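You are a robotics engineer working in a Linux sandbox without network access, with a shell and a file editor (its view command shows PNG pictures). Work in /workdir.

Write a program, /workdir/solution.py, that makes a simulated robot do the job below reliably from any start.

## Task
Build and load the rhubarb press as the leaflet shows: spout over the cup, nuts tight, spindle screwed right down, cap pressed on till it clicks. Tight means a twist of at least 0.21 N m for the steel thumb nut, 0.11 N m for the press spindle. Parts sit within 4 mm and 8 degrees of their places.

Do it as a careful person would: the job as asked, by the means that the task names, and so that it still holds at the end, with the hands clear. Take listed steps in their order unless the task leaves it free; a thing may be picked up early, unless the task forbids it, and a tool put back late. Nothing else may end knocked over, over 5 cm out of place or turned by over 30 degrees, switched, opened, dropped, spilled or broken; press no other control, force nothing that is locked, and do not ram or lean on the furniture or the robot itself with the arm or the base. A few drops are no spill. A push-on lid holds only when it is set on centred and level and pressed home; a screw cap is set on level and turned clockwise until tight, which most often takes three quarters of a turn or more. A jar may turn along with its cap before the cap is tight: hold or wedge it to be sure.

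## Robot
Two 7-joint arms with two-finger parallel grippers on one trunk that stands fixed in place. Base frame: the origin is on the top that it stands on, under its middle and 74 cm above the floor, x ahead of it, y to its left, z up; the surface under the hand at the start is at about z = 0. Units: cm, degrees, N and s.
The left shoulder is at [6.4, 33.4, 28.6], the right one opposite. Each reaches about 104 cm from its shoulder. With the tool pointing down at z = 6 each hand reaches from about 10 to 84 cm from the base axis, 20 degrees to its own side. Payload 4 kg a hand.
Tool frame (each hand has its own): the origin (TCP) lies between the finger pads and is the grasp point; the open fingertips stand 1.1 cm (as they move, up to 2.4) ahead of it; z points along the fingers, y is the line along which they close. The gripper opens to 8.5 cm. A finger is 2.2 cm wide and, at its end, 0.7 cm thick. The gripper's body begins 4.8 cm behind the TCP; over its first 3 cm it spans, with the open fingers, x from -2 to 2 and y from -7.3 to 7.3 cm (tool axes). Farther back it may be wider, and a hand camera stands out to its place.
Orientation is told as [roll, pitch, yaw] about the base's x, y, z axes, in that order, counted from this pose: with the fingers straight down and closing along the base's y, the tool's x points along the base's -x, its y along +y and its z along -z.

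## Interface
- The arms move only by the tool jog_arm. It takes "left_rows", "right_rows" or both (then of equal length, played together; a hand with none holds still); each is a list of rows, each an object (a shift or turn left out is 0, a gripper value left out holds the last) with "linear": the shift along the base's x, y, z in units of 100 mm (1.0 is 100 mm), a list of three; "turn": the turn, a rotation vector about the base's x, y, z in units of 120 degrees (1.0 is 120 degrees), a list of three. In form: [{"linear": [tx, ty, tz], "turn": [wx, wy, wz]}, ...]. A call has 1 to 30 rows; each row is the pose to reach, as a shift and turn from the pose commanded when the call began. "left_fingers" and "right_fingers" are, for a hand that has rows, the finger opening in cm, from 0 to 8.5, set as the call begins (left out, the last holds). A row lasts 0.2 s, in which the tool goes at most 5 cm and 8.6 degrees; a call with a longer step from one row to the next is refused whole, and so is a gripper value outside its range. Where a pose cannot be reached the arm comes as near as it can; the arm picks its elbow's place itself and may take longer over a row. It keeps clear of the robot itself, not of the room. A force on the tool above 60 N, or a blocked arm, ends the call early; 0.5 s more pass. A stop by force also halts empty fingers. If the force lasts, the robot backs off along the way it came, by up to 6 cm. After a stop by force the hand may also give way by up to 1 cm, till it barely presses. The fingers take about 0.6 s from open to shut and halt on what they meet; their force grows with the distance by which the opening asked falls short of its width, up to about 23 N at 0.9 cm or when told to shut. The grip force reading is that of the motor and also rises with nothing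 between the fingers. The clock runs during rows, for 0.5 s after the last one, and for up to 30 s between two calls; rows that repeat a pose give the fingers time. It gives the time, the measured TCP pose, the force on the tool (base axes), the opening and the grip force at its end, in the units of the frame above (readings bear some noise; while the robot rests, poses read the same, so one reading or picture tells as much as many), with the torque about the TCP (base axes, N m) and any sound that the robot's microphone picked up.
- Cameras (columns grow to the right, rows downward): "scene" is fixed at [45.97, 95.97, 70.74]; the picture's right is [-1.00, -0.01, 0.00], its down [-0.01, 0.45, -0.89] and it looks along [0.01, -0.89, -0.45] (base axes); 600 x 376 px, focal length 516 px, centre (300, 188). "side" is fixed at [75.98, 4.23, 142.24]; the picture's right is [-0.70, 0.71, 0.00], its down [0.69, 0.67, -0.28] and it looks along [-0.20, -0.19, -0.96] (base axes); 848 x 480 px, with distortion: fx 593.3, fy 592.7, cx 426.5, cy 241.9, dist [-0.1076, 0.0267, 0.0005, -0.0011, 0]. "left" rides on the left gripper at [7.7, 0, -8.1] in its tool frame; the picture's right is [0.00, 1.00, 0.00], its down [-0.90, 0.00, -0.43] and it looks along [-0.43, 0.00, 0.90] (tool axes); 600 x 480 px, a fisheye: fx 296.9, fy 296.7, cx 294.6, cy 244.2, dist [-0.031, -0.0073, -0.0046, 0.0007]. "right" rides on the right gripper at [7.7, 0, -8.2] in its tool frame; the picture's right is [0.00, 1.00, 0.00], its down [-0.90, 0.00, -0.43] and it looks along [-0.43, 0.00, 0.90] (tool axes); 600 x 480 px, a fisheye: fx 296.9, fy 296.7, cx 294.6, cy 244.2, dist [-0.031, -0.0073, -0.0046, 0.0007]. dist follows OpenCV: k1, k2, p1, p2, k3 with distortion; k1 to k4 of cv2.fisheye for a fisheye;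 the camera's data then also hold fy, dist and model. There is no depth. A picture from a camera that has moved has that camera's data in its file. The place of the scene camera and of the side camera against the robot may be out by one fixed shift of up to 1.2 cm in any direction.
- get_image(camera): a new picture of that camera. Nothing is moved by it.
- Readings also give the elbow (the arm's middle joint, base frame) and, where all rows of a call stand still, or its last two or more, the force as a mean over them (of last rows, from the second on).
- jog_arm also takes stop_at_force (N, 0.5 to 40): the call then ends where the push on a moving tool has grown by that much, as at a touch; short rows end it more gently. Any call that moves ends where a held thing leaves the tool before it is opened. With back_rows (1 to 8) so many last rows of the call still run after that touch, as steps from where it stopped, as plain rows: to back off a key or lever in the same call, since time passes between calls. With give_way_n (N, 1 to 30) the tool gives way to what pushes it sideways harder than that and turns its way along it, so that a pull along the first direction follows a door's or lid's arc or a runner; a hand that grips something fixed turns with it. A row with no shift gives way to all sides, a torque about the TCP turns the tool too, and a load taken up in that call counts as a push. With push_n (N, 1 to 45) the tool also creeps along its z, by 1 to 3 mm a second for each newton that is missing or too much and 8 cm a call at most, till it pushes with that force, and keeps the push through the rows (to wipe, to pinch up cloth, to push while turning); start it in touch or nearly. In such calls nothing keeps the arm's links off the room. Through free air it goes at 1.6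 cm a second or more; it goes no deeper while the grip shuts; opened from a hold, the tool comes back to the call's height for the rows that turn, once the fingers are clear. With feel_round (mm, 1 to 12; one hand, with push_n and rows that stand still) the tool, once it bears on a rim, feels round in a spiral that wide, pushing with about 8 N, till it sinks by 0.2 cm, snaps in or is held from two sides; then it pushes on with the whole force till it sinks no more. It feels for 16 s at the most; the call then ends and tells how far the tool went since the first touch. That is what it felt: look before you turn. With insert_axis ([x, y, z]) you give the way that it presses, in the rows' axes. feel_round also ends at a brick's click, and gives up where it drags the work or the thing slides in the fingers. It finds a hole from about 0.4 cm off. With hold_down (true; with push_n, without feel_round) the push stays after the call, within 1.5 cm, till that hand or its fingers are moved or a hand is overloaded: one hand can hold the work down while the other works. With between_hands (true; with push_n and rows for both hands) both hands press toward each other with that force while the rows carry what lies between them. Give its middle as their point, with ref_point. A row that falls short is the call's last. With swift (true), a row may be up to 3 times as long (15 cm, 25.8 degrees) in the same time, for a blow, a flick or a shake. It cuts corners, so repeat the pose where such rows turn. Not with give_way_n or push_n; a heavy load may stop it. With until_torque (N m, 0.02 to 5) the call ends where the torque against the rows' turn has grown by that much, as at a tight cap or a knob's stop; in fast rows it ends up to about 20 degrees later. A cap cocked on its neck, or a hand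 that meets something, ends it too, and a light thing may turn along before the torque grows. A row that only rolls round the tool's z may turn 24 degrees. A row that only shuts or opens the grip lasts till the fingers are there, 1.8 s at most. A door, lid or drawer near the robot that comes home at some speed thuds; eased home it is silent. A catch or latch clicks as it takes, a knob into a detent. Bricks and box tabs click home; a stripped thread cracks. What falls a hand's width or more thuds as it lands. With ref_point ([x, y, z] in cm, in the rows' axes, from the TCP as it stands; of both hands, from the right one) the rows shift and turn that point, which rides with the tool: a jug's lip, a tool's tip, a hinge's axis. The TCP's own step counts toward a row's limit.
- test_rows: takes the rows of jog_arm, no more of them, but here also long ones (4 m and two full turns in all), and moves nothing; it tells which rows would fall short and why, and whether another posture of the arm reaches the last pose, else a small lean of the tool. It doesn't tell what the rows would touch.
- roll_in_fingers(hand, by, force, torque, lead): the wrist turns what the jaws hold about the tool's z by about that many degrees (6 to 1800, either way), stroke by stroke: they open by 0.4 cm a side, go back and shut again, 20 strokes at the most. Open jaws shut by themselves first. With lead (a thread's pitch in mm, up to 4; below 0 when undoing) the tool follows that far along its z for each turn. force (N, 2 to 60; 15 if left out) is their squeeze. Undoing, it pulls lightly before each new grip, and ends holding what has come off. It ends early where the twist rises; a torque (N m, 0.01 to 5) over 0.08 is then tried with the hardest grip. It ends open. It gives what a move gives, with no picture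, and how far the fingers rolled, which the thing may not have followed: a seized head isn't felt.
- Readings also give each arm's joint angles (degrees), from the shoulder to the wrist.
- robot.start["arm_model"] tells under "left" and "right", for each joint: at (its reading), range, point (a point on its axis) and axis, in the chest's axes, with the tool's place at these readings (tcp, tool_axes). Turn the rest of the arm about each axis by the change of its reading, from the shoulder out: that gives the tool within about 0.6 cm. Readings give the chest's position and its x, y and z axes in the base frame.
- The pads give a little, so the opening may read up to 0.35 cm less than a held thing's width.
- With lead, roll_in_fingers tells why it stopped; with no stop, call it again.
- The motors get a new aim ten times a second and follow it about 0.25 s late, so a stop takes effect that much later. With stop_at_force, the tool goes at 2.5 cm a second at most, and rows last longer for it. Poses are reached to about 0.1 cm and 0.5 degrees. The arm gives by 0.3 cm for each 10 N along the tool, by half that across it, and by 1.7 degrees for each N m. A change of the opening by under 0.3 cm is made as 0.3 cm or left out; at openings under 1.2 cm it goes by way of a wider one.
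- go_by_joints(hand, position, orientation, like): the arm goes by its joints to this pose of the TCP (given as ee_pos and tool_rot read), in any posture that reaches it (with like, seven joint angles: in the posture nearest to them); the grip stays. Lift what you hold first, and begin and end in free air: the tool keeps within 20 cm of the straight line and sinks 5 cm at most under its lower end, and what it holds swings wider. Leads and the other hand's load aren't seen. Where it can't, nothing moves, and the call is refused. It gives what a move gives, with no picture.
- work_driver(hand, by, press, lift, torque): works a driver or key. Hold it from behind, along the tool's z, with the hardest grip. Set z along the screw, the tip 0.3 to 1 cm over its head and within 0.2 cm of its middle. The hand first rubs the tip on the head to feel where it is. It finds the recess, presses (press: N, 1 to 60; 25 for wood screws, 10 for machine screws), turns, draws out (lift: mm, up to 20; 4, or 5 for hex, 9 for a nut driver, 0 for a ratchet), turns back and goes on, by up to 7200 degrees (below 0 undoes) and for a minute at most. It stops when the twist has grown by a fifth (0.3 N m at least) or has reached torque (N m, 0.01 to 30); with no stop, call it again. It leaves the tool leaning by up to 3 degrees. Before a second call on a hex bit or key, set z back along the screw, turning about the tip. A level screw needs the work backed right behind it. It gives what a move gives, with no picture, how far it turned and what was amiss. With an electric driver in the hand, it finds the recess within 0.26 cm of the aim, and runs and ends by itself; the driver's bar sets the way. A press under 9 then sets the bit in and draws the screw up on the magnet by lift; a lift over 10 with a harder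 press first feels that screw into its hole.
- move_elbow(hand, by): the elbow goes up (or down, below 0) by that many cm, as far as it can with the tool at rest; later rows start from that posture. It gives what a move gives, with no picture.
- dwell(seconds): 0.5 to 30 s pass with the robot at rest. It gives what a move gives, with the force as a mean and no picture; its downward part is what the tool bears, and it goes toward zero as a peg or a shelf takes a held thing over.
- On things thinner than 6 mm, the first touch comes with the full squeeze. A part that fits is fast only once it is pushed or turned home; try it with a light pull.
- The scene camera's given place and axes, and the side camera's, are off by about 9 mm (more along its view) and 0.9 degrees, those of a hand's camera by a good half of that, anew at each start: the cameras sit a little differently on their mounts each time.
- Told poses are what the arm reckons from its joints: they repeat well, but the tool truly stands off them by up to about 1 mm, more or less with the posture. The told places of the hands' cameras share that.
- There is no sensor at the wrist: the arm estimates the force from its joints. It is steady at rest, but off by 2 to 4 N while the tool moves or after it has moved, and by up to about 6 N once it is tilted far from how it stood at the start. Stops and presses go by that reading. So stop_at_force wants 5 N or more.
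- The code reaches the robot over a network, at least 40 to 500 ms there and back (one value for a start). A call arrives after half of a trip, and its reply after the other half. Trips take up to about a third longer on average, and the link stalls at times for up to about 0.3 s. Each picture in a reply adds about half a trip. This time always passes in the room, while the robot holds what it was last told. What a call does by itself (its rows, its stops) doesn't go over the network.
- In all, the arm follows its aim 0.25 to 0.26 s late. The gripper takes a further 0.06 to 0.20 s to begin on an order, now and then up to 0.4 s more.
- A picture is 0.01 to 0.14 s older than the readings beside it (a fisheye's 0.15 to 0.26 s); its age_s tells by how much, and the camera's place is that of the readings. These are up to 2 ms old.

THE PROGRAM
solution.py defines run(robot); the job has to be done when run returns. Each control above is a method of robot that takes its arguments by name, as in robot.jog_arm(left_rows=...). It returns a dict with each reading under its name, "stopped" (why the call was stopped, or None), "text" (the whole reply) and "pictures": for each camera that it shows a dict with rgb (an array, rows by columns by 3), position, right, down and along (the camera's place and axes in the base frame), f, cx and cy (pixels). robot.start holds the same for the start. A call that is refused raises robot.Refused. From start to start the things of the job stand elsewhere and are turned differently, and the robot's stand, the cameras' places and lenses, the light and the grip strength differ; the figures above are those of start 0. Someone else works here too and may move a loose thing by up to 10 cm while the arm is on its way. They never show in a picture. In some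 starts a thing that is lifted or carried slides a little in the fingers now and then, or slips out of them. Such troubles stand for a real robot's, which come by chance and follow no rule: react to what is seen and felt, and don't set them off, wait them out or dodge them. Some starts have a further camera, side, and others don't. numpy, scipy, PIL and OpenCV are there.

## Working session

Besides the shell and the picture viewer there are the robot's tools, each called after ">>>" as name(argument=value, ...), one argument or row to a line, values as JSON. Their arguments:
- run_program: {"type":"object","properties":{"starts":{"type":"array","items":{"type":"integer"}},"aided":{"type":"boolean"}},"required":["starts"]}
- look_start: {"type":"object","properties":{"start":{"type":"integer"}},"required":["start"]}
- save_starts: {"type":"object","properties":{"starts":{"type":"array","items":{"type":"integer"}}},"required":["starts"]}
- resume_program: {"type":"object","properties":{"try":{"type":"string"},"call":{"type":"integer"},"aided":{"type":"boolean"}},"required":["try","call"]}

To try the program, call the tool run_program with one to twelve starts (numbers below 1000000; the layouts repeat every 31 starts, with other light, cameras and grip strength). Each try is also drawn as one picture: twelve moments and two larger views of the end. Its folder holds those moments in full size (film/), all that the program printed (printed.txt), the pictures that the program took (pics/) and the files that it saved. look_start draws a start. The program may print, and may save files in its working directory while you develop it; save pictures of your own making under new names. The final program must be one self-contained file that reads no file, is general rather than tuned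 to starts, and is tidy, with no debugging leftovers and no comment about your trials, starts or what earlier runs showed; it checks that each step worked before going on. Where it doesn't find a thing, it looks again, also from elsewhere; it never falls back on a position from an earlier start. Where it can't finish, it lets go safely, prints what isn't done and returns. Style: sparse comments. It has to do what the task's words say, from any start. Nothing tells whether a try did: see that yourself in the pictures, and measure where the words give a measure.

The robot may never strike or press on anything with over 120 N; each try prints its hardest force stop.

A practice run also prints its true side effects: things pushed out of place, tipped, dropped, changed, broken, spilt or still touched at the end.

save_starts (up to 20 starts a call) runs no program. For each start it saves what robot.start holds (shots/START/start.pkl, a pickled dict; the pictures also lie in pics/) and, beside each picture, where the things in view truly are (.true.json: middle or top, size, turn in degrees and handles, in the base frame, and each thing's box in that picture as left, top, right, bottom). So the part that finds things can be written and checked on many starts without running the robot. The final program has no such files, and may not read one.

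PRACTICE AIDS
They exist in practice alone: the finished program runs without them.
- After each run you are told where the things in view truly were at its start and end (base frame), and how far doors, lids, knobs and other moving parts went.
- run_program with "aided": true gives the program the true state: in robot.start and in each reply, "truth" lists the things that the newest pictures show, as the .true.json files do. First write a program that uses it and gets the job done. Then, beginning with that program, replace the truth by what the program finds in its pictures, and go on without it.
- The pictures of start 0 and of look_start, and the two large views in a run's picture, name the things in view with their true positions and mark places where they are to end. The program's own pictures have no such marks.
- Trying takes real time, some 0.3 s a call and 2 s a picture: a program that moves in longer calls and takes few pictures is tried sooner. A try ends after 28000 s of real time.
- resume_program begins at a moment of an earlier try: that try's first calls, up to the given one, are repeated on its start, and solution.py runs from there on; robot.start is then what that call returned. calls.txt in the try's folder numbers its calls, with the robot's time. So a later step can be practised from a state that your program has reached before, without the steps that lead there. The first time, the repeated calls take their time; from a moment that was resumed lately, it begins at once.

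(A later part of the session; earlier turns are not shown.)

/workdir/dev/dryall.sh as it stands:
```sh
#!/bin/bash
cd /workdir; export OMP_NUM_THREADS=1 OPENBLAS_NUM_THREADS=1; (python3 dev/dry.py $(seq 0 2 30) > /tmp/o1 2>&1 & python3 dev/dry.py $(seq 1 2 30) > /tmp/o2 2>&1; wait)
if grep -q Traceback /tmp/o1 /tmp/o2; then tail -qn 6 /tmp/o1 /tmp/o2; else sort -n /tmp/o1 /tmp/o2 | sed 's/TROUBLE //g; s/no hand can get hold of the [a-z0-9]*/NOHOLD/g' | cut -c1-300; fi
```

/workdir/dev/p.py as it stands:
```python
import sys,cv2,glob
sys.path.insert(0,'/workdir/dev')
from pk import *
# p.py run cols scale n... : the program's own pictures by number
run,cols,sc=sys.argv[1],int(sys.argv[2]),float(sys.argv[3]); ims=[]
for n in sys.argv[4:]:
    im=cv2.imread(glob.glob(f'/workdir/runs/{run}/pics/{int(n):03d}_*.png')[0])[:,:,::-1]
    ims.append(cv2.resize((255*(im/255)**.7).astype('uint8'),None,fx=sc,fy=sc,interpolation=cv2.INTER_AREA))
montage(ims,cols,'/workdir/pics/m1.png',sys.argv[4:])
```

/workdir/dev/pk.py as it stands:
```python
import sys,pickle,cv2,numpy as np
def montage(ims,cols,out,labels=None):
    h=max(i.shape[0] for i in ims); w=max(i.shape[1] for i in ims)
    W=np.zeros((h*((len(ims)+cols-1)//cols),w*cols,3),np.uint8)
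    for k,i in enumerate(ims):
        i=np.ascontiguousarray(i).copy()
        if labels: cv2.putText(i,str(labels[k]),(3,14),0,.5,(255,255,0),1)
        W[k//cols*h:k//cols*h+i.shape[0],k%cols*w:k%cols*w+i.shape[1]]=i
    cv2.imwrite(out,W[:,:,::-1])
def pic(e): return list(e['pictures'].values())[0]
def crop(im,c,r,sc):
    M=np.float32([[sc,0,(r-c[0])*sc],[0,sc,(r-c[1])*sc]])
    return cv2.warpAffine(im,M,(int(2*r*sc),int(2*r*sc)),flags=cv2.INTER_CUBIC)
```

```bash
cd /workdir; time dev/dryall.sh; cat src/e_fit.py; sed -n '1,/^def link_clearance/p' src/g_world.py
```

```text
0 r d38 10s | strainer 9-13; handle>r0.7; cap 8-19
1 r d46 9s | cup 6-10; spindle 7-11; cap 14-20
2 r d48 9s | cup 7-14; nut2>r1.05; spindle 13-18; cap 11-18
3 r d53 8s | cup 8-11; strainer 7-12; cap 14-19
4 l d41 11s | strainer 6-14; spindle>l4.8; cap>l0.9
5 r d46 9s | strainer 8-13; cap 12-18
6 r d37 8s | nut1 14-17; spindle 9-15; cap 3-16
7 r d39 13s | cup 8-15; strainer 14-18; nut1 13-17; spindle>r6.8; spindle 9-19; handle>r0.7
8 r d40 12s | beam>r1.0; spindle>r6.8; spindle 14-18; cap 9-19
9 r d51 8s | cup 8-12; strainer 5-11
10 r d46 9s | strainer 9-12; cap 13-18
11 r d43 8s | strainer 11-17; cap 5-17
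12 r d31 10s | cup 8-11; nut1 9-12; nut2>r1.05; spindle>r3.85
13 r d46 8s | cup 8-12; cap 6-19
14 l d41 7s | cap>l0.9
15 r d41 8s | nut2>r1.05; nut2 10-17
16 r d46 7s | cup 6-12; cap 6-19
17 r d48 7s | cap 7-20
18 r d43 9s | cup 6-11; strainer 14-18; nut1 6-14; spindle>r6.8; spindle 11-14; cap 13-19
19 r d43 8s | cup 3-10; strainer 4-14; spindle 9-16
20 r d46 10s | cup 7-11; strainer 7-12; spindle>r6.8; cap 15-19
21 r d43 10s | nut1 15-18; nut2>r1.05; spindle>r6.8; spindle 15-19
22 r d44 9s | cup 7-13
23 r d38 9s | strainer 5-9; cap 7-19
24 r d21 7s | cup 9-13; strainer 9-19; nut1>r1.05; nut1 14-18; nut2>r1.05; nut2 8-14
25 r d43 8s | cup 12-16; strainer 6-11; cap 6-19
26 r d46 8s | cup 9-14; strainer 8-14; cap 5-18
27 r d43 10s | strainer 15-19; nut2 13-20; spindle>r3.85; handle>l0.7; cap 6-17
28 r d36 13s | strainer 10-14; beam>l1.0; nut2>r1.05; cap 14-18
29 r d42 8s | cup 7-13; strainer 2-7; cap 4-17
30 r d54 9s | strainer 11-18; cap 6-19
# ---------------------------------------------------------------- fitting shapes to pictures

def find_edges(view, pixels, normals, reach):
    """Offsets along the normals to the likeliest edges, and the contrast there."""
    steps = np.arange(-math.ceil(reach) - 2, math.ceil(reach) + 2.1, 0.5)
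    grid = pixels[:, None] + steps[:, None] * normals[:, None]
    along = normals[:, None, ::-1] * [1, -1]
    profile = sum(view.sample(grid + k * along, view.light) for k in (-1, 0, 1)) / 3
    slope = 2 * np.linalg.norm(ndimage.gaussian_filter1d(profile, 1.2, axis=1, order=1), axis=2)
    slope /= np.linalg.norm(profile, axis=2).mean(1, keepdims=True) ** 0.75 + 0.05
    peaks = (slope >= np.roll(slope, 1, 1)) & (slope > np.roll(slope, -1, 1)) & (np.abs(steps) <= reach)
    merit = np.where(peaks, np.sqrt(slope) * np.exp(-(steps / reach) ** 2), 0)
    rows, best = np.arange(len(pixels)), np.clip(merit.argmax(1), 1, len(steps) - 2)
    a, b, c = (slope[rows, best + k] for k in (-1, 0, 1))
    return steps[best] + np.clip(0.25 * (a - c) / np.minimum(a - 2 * b + c, -1e-9), -0.5, 0.5), np.where(merit.any(1), b, 0)


class Sight:
    """A shape in one picture; where(x) gives its pose in the camera's frame for the unknowns x."""

    def __init__(self, view, shape, where, hidden=None):
        self.view, self.shape, self.where, self.hidden = view, shape, where, hidden

    def pixels(self, x):
        return self.view.lens(apply(self.where(x), self.points))

    def match(self, x, reach):
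        T = self.where(x)
        eye = inv(T)[:3, 3]
        edges = self.shape.edges_from(eye)
        points = apply(T, edges[:, :3])
        seen = self.view.inside(self.view.lens(points), 5) & ~self.shape.hides(eye, edges[:, :3] + 0.06 * unit(eye - edges[:, :3]))
        if self.hidden is not None and seen.any():
            seen[seen] = ~self.hidden(self.view, apply(self.view.pose, points[seen]))
        self.points, self.share = edges[seen, :3], seen.mean()
        self.normals, self.found, self.contrast = np.zeros((0, 2)), np.zeros((0, 2)), np.zeros(0)
        if seen.any():
            pixels = self.pixels(x)
            self.normals = unit(self.view.lens(apply(T, self.points + 0.02 * edges[seen, 3:])) - pixels)[:, ::-1] * [1, -1]
            offsets, self.contrast = find_edges(self.view, pixels, self.normals, reach)
            self.found = pixels + offsets[:, None] * self.normals

    def misses(self, x):
        return ((self.pixels(x) - self.found) * self.normals).sum(1)


class Fit:
    """Moves the unknowns, each within about its spread, till the shapes lie on the pictures' edges."""

    def __init__(self, sights, spread, reaches=(4, 3, 2, 1.5), guess=None, matched=False):
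        spread = np.array(spread, float)
        free = np.flatnonzero(spread)
        x = np.zeros(len(spread)) if guess is None else np.array(guess, float)

        def misses(x):
            return np.concatenate([s.misses(x) for s in sights])

        for reach in reaches:
            for sight in () if matched else sights:
                sight.match(x, reach)
            trust = np.clip(np.concatenate([s.contrast for s in sights]) / 0.03 - 0.6, 0, 1)
            r = misses(x)
            J = np.array([(misses(x + 1e-4 * np.eye(len(x))[i]) - r) / 1e-4 for i in free]).T
            step = np.zeros(len(free))
            for scale in (1.0, 0.6, 0.4, 0.3, 0.25):
                w = trust / (1 + ((r + J @ step) / (scale * reach)) ** 2) ** 2
                H = J.T @ (J * w[:, None]) + np.diag(spread[free] ** -2.0)
                step = -np.linalg.solve(H, J.T @ (w * r) + x[free] / spread[free] ** 2)
            x[free] += step
        self.x, self.sights = x, sights
        hits = trust * np.exp(-(misses(x) / 0.9) ** 2)
        self.support, self.evidence = hits.sum() / (len(hits) + 4), (hits - 0.35).sum()
# ---------------------------------------------------------------- the room and paths through it

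TALLEST, GRAIN = 27.0, 0.75


def kind_of(name):
    return name.rstrip("0123456789")


def depth_within(sides, points):
    """How far points lie within a convex outline, given as rows of a normal and an offset."""
    return -(points[..., :2] @ sides[:, :2].T + sides[:, 2]).max(-1)


class World:
    """Where things are, and how much room there is among them."""

    def __init__(self):
        self.poses = {}
        self.fixtures = [Shape([tube(4.8, 0, 6), box(8.5, 3.8, 4, 14, x=-2.5), box(5, 2.3, 12, 100, x=-3)])]
        self.parked, self.built = {}, []
        self.gaps, self.corner = None, None
        self.walls = self.edges = np.array([[0, 0, -1e3]])
        self.free = np.zeros((0, 4))

    def put(self, name, pose):
        """Notes where a thing is; what is built on the base goes along with it."""
        for rider in self.built if name == "base" else ():
            self.poses[rider] = pose @ inv(self.poses["base"]) @ self.poses[rider]
        self.poses[name] = pose

    def clutter(self, points):
        """Distance to whatever is not part of the job."""
        if self.gaps is None:
            return points[..., 2] - TALLEST
        x, y, z = np.moveaxis((points - self.corner) / GRAIN, -1, 0)
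        return ndimage.map_coordinates(self.gaps, [y, x, z], order=1, mode="nearest")

    def things(self, skip=(), also=()):
        return [(SHAPES[kind_of(name)], pose) for name, pose in [*self.poses.items(), *also] if name not in skip]

    def clearance(self, points, radii, skip=(), sunk=0.0, most=4.0):
        """Least distance to anything, for each row of balls."""
        room = np.minimum(points[..., 2] + sunk, most + radii)
        room = np.minimum(room, self.clutter(points))
        room = np.minimum(room, depth_within(self.walls, points))
        for shape, pose in self.things(skip) + [(shape, np.eye(4)) for shape in [*self.fixtures, *self.parked.values()]]:
            near = np.linalg.norm(points - apply(pose, shape.middle), axis=-1) < shape.reach + most + radii
            if near.any():
                local = apply(inv(pose), points[near])
                room[near] = np.minimum(room[near], shape.distance(local))
        return (room - radii).min(-1)

    def hidden(self, view, points, skip=(), grow=0.08):
        """Which points the fingers or other things hide from a view."""
        eye, hidden = view.pose[:3, 3], np.zeros(len(points), bool)
        rays = unit(points - eye)
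        fingers = [] if view.tool is None else [(finger_shape(view.gap), view.tool)]
        for shape, pose in self.things(skip, view.load.items()) + fingers:
            toward = apply(pose, shape.middle) - eye
            near = toward @ toward - (rays @ toward) ** 2 < (shape.reach + 2 * grow) ** 2
            if near.any():
                back = inv(pose)
                hidden[near] |= shape.hides(apply(back, eye), apply(back, points[near] - 3 * grow * rays[near]), grow)
        return hidden


def carry(poses, points):
    return np.einsum("nij,mj->nmi", poses[:, :3, :3], points) + poses[:, None, :3, 3]


def link_clearance(arm, world, q, balls):
real	2m30.406s
user	4m36.859s
sys	0m0.801s
```

```bash
cd /workdir; cat runs/054_start128/printed.txt; ls runs/054_start128/pics | grep png | tr '\n' ' '; cat dev/tum2.py; cat dev/full.py; cat dev/z_dev.py | head -60
```

```text
cup: not where they were: cup
disc: the disc slipped out of the fingers
disc: the disc is not to be found
disc: the disc is not to be found
disc: the disc is not to be found
disc: the disc is not to be found
disc: the disc is not to be found
disc: the disc is not to be found
disc: the disc is not to be found
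disc: the disc is not to be found
disc: the disc is not to be found
disc: the disc is not to be found
disc: the disc is not to be found
disc: the disc is not to be found
disc: the disc is not to be found
disc: the disc is not to be found
disc: the disc is not to be found
disc: the disc is not to be found
disc: the disc is not to be found
the disc could not be fitted
not done: disc, bag2, plate, beam, nut1, nut2, spindle, handle, cap
000_left.png 000_right.png 000_scene.png 000_side.png 006_left.png 010_left.png 014_left.png 019_left.png 023_left.png 027_left.png 031_left.png 035_left.png 039_left.png 043_left.png 047_left.png 055_left.png 058_left.png 064_left.png 068_left.png 074_left.png 080_left.png 085_left.png 090_left.png 099_left.png 104_left.png 110_left.png 116_left.png 121_left.png 130_left.png 136_left.png 141_left.png 148_left.png 153_left.png 162_left.png 167_left.png 172_left.png 178_left.png 183_left.png 192_left.png 199_left.png 204_left.png 211_left.png 216_left.png 223_left.png 228_left.png 233_left.png 241_left.png 245_left.png 248_left.png 251_left.png 255_left.png 258_left.png 262_left.png 265_left.png 269_left.png 272_left.png 275_left.png 279_left.png 282_left.png 285_left.png 288_left.png 293_left.png 296_left.png 299_left.png 302_left.png 305_left.png 309_left.png 312_left.png 316_left.png 319_left.png 322_left.png 326_left.png 329_left.png 332_left.png 335_left.png 339_left.png 343_left.png 346_left.png 349_left.png 352_left.png 355_left.png 359_left.png 363_left.png 366_left.png 369_left.png 372_left.png 375_left.png 379_left.png 382_left.png 386_left.png 389_left.png 392_left.png 395_left.png 399_left.png 402_left.png 405_left.png 409_left.png 412_left.png 415_left.png 419_left.png 422_left.png 425_left.png 428_left.png 432_left.png 436_left.png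 439_left.png 442_left.png 445_left.png 448_left.png 451_left.png 456_left.png 459_left.png 462_left.png 465_left.png 468_left.png 471_left.png 474_left.png 479_left.png 482_left.png 485_left.png 488_left.png 491_left.png 494_left.png 497_left.png 502_left.png 505_left.png 508_left.png 511_left.png 514_left.png 517_left.png 520_left.png 524_left.png 528_left.png 531_left.png 534_left.png 537_left.png 540_left.png 543_left.png 547_left.png 550_left.png 553_left.png 557_left.png 560_left.png 563_left.png 566_left.png 570_left.png 573_left.png 576_left.png 579_left.png 582_left.png 586_left.png 589_left.png 593_left.png 596_left.png 599_left.png 602_left.png 605_left.png 608_left.png 611_left.png 616_left.png 619_left.png 622_left.png 625_left.png 628_left.png 631_left.png 634_left.png @guarded
def run(robot):
    RES=('038_start38',225) if abs(robot.start['clock']-583)<8 else ('038_start57',205)
    job=begin(robot,RES); left=list(PLACES); W=job.world
    for n in ('cup','strainer','nut1','cap'): W.poses[n]=flat(*apply(W.poses[n],SHAPES[kind_of(n)].middle)[:2])
    try:
        while left:
            job.fit(left[0]); mark(left.pop(0))
    except (Trouble, robot.Refused) as t: print(t); note('GAVE UP',t)
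    job.withdraw()
@guarded
def run(robot):
    job=begin(robot,RESUME); left=[n for n in PLACES if n not in job.world.built or n==REDO]
    try:
        if not RESUME: job.survey(); mark('survey')
        while left:
            job.fit(left[0]); mark(left.pop(0))
    except (Trouble, robot.Refused) as t: print(t); note('GAVE UP',t)
    job.withdraw()
    print("not done: " + ", ".join(left) if left else "the press is built and loaded")
import pickle, traceback, time, sys, os
np.set_printoptions(precision=2, suppress=True, linewidth=200)
DEV = dict(calls=0, n=0, job=None, log=[], truth={}, t0=time.time())
RESUME = REDO = None
KIND={'press base':'base','juice cup':'cup','juice strainer':'strainer','juice pan':'pan','press basket':'basket','rhubarb pulp bag':'bag','drain disc':'disc','press plate':'plate','press beam':'beam','press handle':'handle','steel thumb nut':'nut','press spindle':'spindle','spindle cap':'cap'}
def fmt(a):
    if isinstance(a,(float,np.floating)): return f'{a:.2f}'
    if isinstance(a,np.ndarray) and a.ndim==0: return fmt(a.item())
    if isinstance(a,np.ndarray) and a.shape==(6,): return str(np.r_[a[:3],np.degrees(a[3:])])
    return str(a)
def note(*a, dev=None):
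    tag=''
    if dev is not None:
        view,fit=dev; s=fit.sights[0]; DEV['n']+=1; tag=f"#{DEV['n']}"
        im=(255*(view.rgb/255)**.7).astype(np.uint8); im=cv2.resize(im,None,fx=2,fy=2,interpolation=cv2.INTER_CUBIC)
        for s in fit.sights:
          if s.view is view and len(s.points):
            for q,m,k in zip(s.pixels(fit.x)*2+.5,s.misses(fit.x),s.contrast):
                cv2.circle(im,(int(round(q[0])),int(round(q[1]))),1,(0,255,255) if abs(m)<.7 and k>.02 else (255,255,0) if k>.02 else (255,0,255),-1)
        cv2.imwrite(f"fit{DEV['n']:03d}.jpg",im[:,:,::-1])
    with open('log.txt','a') as f: print(f"[{DEV['calls']}|p{len(DEV['log'])}]{tag}",*map(fmt,a),file=f)
def state(job):
    w=job.world
    d=dict(world={k:v for k,v in w.__dict__.items() if k not in('fixtures','parked')},parked={k:[s.pose for s in v.solids] for k,v in w.parked.items()},
      hands=[{k:v for k,v in h.__dict__.items() if k not in('robot','world','arm','reply','hold')} for h in job.hands],hand=job.hand.side,
      job={k:v for k,v in job.__dict__.items() if k not in('robot','world','hands','hand','main')},main=job.main.side)
    return copy.deepcopy(d)
def restore(job,d):
    job.world.__dict__.update(d['world']); job.__dict__.update(d['job'])
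    job.world.parked={k:Shape([Solid(p,(6,6,6),0.0) for p in v]) for k,v in d['parked'].items()}
    for h,v in zip(job.hands,d['hands']): h.__dict__.update(v); h.arm.low[1]=-40
    job.main=[h for h in job.hands if h.side==d.get('main',d['hand'])][0]
    job.hand=[h for h in job.hands if h.side==d['hand']][0]
def mark(tag):
    note('MARK',tag,round(time.time()-DEV['t0']),'s')
    d=state(DEV['job']); d['reply']=dict(DEV['job'].hand.reply); d['reply'].pop('pictures',None)
    if d['world']['gaps'] is not None: d['world']['gaps']=np.float16(d['world']['gaps'])
    pickle.dump(d,open(f"state{DEV['calls']}.pkl",'wb'))
class Proxy:
    def __init__(s,robot): s.robot=robot; s.start=robot.start; s.Refused=robot.Refused
    def __getattr__(s,name):
        def call(**k):
            DEV['calls']+=1
            try: r=getattr(s.robot,name)(**k)
            except s.Refused as e: DEV['calls']-=1; note('refused',name,e); raise
            if name=='get_image':
                j=DEV['job']; h=j.hand
                if 'truth' in r: DEV['truth']=r['truth']
                DEV['log'].append(dict(pic={a:b for a,b in r['pictures'][k['camera']].items()},tool=h.pose,gap=h.gap,mount=h.mount,load=h.load,seat=h.seat,poses=dict(j.world.poses),built=list(j.world.built),truth=r.get('truth'),call=DEV['calls']))
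            elif r.get('stopped') or name in('roll_in_fingers',) or 'push_n' in k or any(w in r['text'].lower() for w in('sound','heard','click','thud')):
                note(name,'->',' | '.join(l for l in r['text'].split('\n') if not l.startswith(('left_','right_','chest','clock','left j','right j'))).replace('; the commanded pose now lies on the row\'s line, as far along as the tool got','').replace('the force on the tool changed by as much as was asked','force'))
            return r
        return call
def begin(robot,resume=None):
    p=Proxy(robot)
    if resume:
        run_,call=resume
        d=pickle.load(open(f'/workdir/runs/{run_}/state{call}.pkl','rb')); d['world']['gaps']=np.float32(d['world']['gaps'])
        p.start=pickle.load(open(f'/workdir/runs/{run_}/start.pkl','rb')); DEV['calls']=call
    pickle.dump(p.start,open('start.pkl','wb')); DEV['t0']=time.time()
```

```bash
cd /workdir; cat dev/lib.py; cat dev/sub.py; sed -n 60,100p dev/z_dev.py; python dev/p.py 054_start128 3 0.8 228 233 241 245 248 251
```

```text
import sys,pickle,time,glob,json
sys.path.insert(0,'/workdir/dev')
from pk import *
for _f in sorted(glob.glob('/workdir/src/[a-x]_*.py')): exec(compile(open(_f).read(),_f,'exec'))
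np.set_printoptions(precision=2,suppress=True,linewidth=170)

KIND={'press base':'base','juice cup':'cup','juice strainer':'strainer','juice pan':'pan','press basket':'basket','rhubarb pulp bag':'bag','drain disc':'disc','press plate':'plate','press beam':'beam','press handle':'handle','steel thumb nut':'nut','press spindle':'spindle','spindle cap':'cap','rhubarb press leaflet':'leaflet'}
def true_poses(things):
    out={}
    for t in things:
        k=KIND.get(t['name'])
        if k is None: continue
        c=np.array(t['centre']); R=rot('z',t['yaw'])
        if k=='base': T=frame(c+R@[0,3.5,-9.2],R)
        elif k=='pan': T=frame(c+R@[0,1.35,-1.1],R)
        elif k=='leaflet': T=frame(c+R@[0,-9.65,-13.3],R)
        elif k=='spindle':
            T=frame(c,R); T=T@flat(0,0,-3.85) if t['tilt']<20 else T
        else: T=frame(c-[0,0,t['size'][2]/2],R)
        if k in('bag','nut'): k+='2' if k+'1' in out else '1'
        out[k]=T
    return out
def start_truth(s):
    th={}
    for f in sorted(glob.glob(f'/workdir/shots/{s%31}/pics/*.true.json')):
        for t in json.load(open(f))['things']: th[(t['name'],tuple(t['centre']))]=t
    return list(th.values())
def draw_fit(fit,size=400,maxn=8,out=None,pad=10):
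    ims=[]
    for s in fit.sights[:maxn]:
        if len(s.points)<3: continue
        px=s.pixels(fit.x); c=(px.min(0)+px.max(0))/2; rr=(px.max(0)-px.min(0)).max()/2+pad; sc=size/2/rr
        im=crop((255*(s.view.rgb/255)**.7).astype(np.uint8),c,rr,sc); im=cv2.resize(im,(size,size))
        for q,m,k in zip((px-c+rr)*sc,s.misses(fit.x),s.contrast):
            cv2.circle(im,(int(round(q[0])),int(round(q[1]))),1,(0,255,255) if abs(m)<.7 and k>.02 else (255,255,0) if k>.02 else (255,0,255),-1)
        ims.append(im)
    if out: montage(ims,min(len(ims),1600//size),out)
    return ims
def survey(s,run=None):
    f=sorted(glob.glob(f'/workdir/runs/*_start{s}/survey.pkl'))[-1]
    L=pickle.load(open(f,'rb'))
    return [View(e['pic'],tool=e['tool'],gap=round(e['gap'],2)) for e in L],L
def gam(rgb): return (255*np.clip(rgb/255,0,1)**.7).astype(np.uint8)
def vec(T): return np.r_[T[:3,3],Rotation.from_matrix(T[:3,:3]).as_rotvec(degrees=True)]
def calibrated(s):
    V,L=survey(s); P=true_poses(start_truth(s)); W=World()
    st=pickle.load(open(f'/workdir/shots/{s%31}/start.pkl','rb')); side=L[0]['side']; cam=inv(reading_frame(st,side))@View(st['pictures'][side]).told
    W.poses['base']=Chart(W,V[:1],P['base'][:2,3],22,.4).search('base')[0][1]
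    M,W.poses['base']=calibrate(W,V,cam,np.eye(4))
    for v in V: v.pose=v.told@M
    return V,W,P
def note(*a): print(*a)
class FakeRobot:
    def __init__(s,k): s.start=pickle.load(open(f'/workdir/shots/{k%31}/start.pkl','rb'))
def run_views(run):
    L=pickle.load(open(f'/workdir/runs/{run}/views.pkl','rb'))
    return [View(e['pic'],e['mount'],e['tool'],round(e['gap'],2),{e['load']:e['tool']@e['seat']} if e['load'] else {}) for e in L],L
def world_of(e):
    W=World(); W.poses=dict(e['poses']); W.built=list(e['built']); return W
def zoom(v,p,r,size=400):
    c=v.project(p); rr=r*v.f[0]/np.linalg.norm(p-v.pose[:3,3]); return cv2.resize(crop(gam(v.rgb),c,rr,size/2/rr),(size,size)),(lambda P:(v.project(P)-c+rr)*size/2/rr)
def job_at(run,call):
    import types
    g=globals(); keep=g['note']; exec(open('/workdir/dev/z_dev.py').read(),g); g['note']=lambda *a,**k:print(*map(fmt,a))
    d=pickle.load(open(f'/workdir/runs/{run}/state{call}.pkl','rb')); d['world']['gaps']=np.float32(d['world']['gaps'])
    r=types.SimpleNamespace(start=pickle.load(open(f'/workdir/runs/{run}/start.pkl','rb')),Refused=KeyError)
    job=Job(r); restore(job,d); job.hand.reply.update(d['reply']); return job
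def height_map(W,out='/workdir/pics/m1.png'):
    h=(W.gaps<0).sum(2)*GRAIN; im=cv2.applyColorMap(np.uint8(np.clip(h*9,0,255)),cv2.COLORMAP_VIRIDIS); im=cv2.resize(im,None,fx=4,fy=4,interpolation=0)
    px=lambda p:np.int32((p-W.corner[:2])/GRAIN*4)
    for n,T in W.poses.items(): cv2.polylines(im,[px(footprint(n,T)[:,0])],True,(255,255,255))
    for p in ((6.4,33.4),(6.4,-33.4),(0,0)): cv2.circle(im,tuple(map(int,px(np.array(p)))),25,(0,0,255))
    if getattr(W,'walls',None) is not None:
        g=np.dstack(np.meshgrid(*[np.arange(len(im))/4*GRAIN]*2))+W.corner[:2]; im[(g@W.walls[:,:2].T+W.walls[:,2]).max(-1)>0]//=2
    cv2.imwrite(out,im[::-1]); return im[::-1,:,::-1]
import glob
def sub(f,a,b):
    f=glob.glob(f'/workdir/src/{f}_*.py')[0] if len(f)==1 else f
    s=open(f).read(); assert a in s,(f,a); open(f,'w').write(s.replace(a,b,1))
def subr(f,a,z,b):
    "replace from marker a up to (not including) marker z"
    f=glob.glob(f'/workdir/src/{f}_*.py')[0] if len(f)==1 else f
    s=open(f).read(); i=s.index(a); j=len(s) if z is None else s.index(z,i+1); open(f,'w').write(s[:i]+b+s[j:])
    pickle.dump(p.start,open('start.pkl','wb')); DEV['t0']=time.time()
    job=DEV['job']=Job(p)
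    if resume: restore(job,d); job.hand.reply.update(d['reply'])
    return job
def guarded(f):
    def run(robot):
        try: f(robot)
        except Exception as e:
            tb=traceback.extract_tb(sys.exc_info()[2]); msg=f'EXC {e!r} '+' < '.join(f'{t.name}:{t.lineno}' for t in tb[::-1][:6]); print(msg); note(msg)
        pickle.dump(DEV['log'],open('views.pkl','wb'))
    return run

def truth(job,*kinds):
    job.hand.look(); B=inv(job.world.poses['base'])
    note('TRUTH',*[f"{KIND.get(t['name'])}{apply(B,t['centre'])} y{wrap(t['yaw']-yaw_of(inv(B))):.0f} t{t['tilt']}" for t in DEV['truth'] if KIND.get(t['name']) in kinds])
```

View /workdir/pics/m1.png

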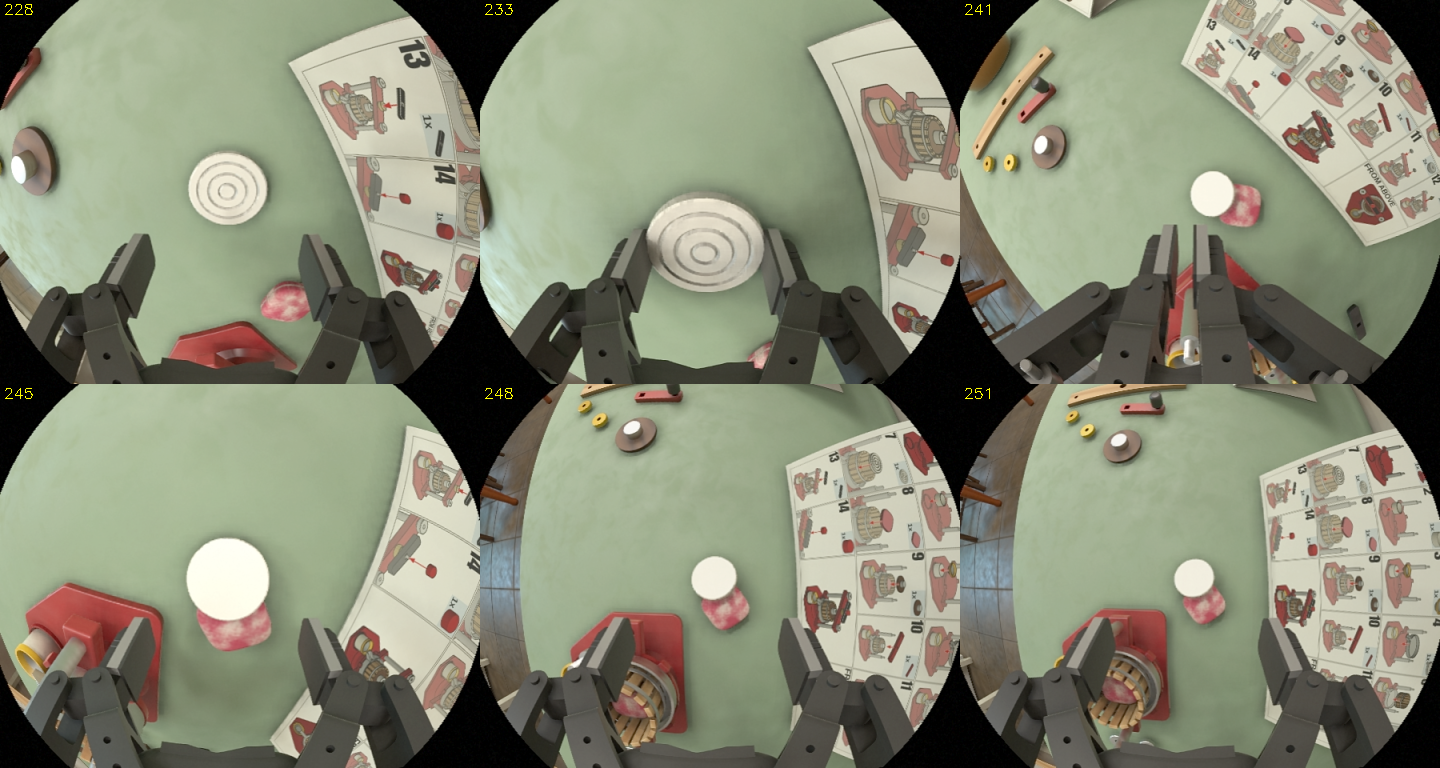

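```bash
cd /workdir; cat src/c_view.py; python - <<'E'
import cv2,numpy as np,sys
sys.path.insert(0,'dev')
from pk import *
ims=[]
for n,c in ((228,(285,235)),(241,(316,243)),(245,(285,245)),(248,(293,242)),(251,(292,243)),(255,(295,243)),(258,(295,243)),(262,(295,243))):
    im=cv2.imread(f'runs/054_start128/pics/{n}_left.png')[:,:,::-1]
    cr=im[c[1]-70:c[1]+70,c[0]-70:c[0]+70].astype(float); print(n,im[c[1],c[0]])
    ims.append(cv2.resize(np.uint8(np.clip((cr-110)*255/145,0,255)),(350,350),interpolation=cv2.INTER_CUBIC))
montage(ims,4,'pics/m1.png')
E
```

```text
# ---------------------------------------------------------------- pictures

TONES = {
    "bench": ((-0.1, 0.04), (-0.12, 0.07), (-9, 9)),
    "thing": ((0.11, 9), (-9, 9), (-9, 9)),
    "red": ((0.8, 9), (-0.1, 0.45), (-9, -0.2)),
    "pink": ((0.4, 1.1), (0.15, 0.5), (-0.6, 0.6)),
    "brass": ((0.2, 0.7), (-9, -0.35), (-1.2, 9)),
    "grey": ((0.11, 0.26), (0.09, 0.4), (-0.6, 9)),
    "pale": ((0.11, 0.26), (0.09, 0.3), (0.15, 9)),
    "black": ((0.11, 0.3), (0.09, 0.4), (-9, -0.55)),
    "walnut": ((0.28, 0.65), (-0.15, 0.2), (-1.6, -0.3)),
    "pine": ((0.22, 0.5), (-0.35, 0.05), (-0.4, 0.7)),
}


def likeness(tones, name):
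    low, high = np.float32(TONES[name]).T
    off = np.maximum(np.maximum(low - tones, tones - high), 0) / np.float32([0.06 + 0.25 * max(low[0], 0), 0.1, 0.4])
    return np.maximum(1 - off @ np.ones(3, np.float32), 0)


class View:
    """One picture with its camera; tool, gap and load are those of the hand that carries it."""

    def __init__(self, picture, mount=np.eye(4), tool=None, gap=None, load=()):
        self.rgb = np.ascontiguousarray(picture["rgb"][..., :3], np.float32)
        axes = Rotation.from_matrix(np.c_[picture["right"], picture["down"], picture["along"]]).as_matrix()
        self.told = frame(picture["position"], axes)
        self.pose = self.told @ mount
        self.f = np.array([picture["f"], picture.get("fy", picture["f"])])
        self.centre = np.array([picture["cx"], picture["cy"]]) - 0.5
        self.dist = np.array(picture.get("dist", np.zeros(5)))
        self.fisheye = picture.get("model") == "fisheye"
        self.tool, self.gap, self.load = tool, gap, dict(load)
        self.size = np.array(self.rgb.shape[1::-1])
        self.level = float(np.median(np.linalg.norm(self.rgb[60:-120:8, 120:-120:8], axis=2)))
        self.light = (self.rgb / self.level) ** 2

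    def lens(self, c):
        """Pixels of points given in the camera's frame; far outside the picture where not seen."""
        r, k = np.hypot(c[..., 0], c[..., 1]) + 1e-9, self.dist
        angle = np.arctan2(r, c[..., 2])
        if self.fisheye:
            s = angle ** 2
            xy = c[..., :2] * (angle * (1 + s * (k[0] + s * (k[1] + s * (k[2] + s * k[3])))) / r)[..., None]
        else:
            xy = c[..., :2] / np.maximum(c[..., 2:], 1e-6)
            s = (xy ** 2).sum(-1, keepdims=True)
            xy = xy * (1 + s * (k[0] + s * k[1]))
        return np.where((angle < (1.05 if self.fisheye else 0.85))[..., None], xy * self.f + self.centre, -1e4)

    def project(self, points):
        return self.lens(apply(inv(self.pose), points))

    def inside(self, pixels, border=2):
        within = (pixels >= border) & (pixels <= self.size - 1 - border)
        return within[..., 0] & within[..., 1]

    @staticmethod
    def sample(pixels, image):
        pixels = np.asarray(pixels, np.float32)
        grid = pixels.reshape(len(pixels), -1, 2)
        values = cv2.remap(image, grid, None, cv2.INTER_LINEAR, borderMode=cv2.BORDER_REPLICATE)
        return values.reshape(pixels.shape[:-1] + image.shape[2:])

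    def soft(self):
        return cv2.GaussianBlur(self.rgb, (0, 0), np.clip(30 / self.pose[2, 3], 0.7, 2))

    def tones(self):
        """Log of red over green, of blue over green and of brightness, each against the bench."""
        log = np.log(self.soft + 3)
        tones = np.dstack([log[..., 0] - log[..., 1], log[..., 2] - log[..., 1], log[..., 1]])
        green = tones[(tones[..., 0] < -0.04) & (tones[..., 1] < -0.04) & (tones[..., 2] > 3.3)][::7, :2]
        bench = np.median(green, 0) if len(green) else np.array([-0.2, -0.3])
        for reach in (0.12, 0.08, 0.06):
            near = np.linalg.norm(green - bench, axis=1) < reach
            bench = green[near].mean(0) if near.any() else bench
        tones[..., :2] -= bench
        bare = (np.linalg.norm(tones[..., :2], axis=2) < 0.06).astype(np.float32)
        light = [sum(w * cv2.blur(v, (n, n)) for w, n in ((1, 81), (0.02, 601))) for v in (bare * tones[..., 2], bare)]
        tones[..., 2] -= light[0] / (light[1] + 1e-9)
        return tones
228 [234 226 201]
241 [250 245 224]
245 [255 255 233]
248 [240 236 214]
251 [237 233 212]
255 [254 254 239]
258 [237 233 212]
262 [238 234 213]
```

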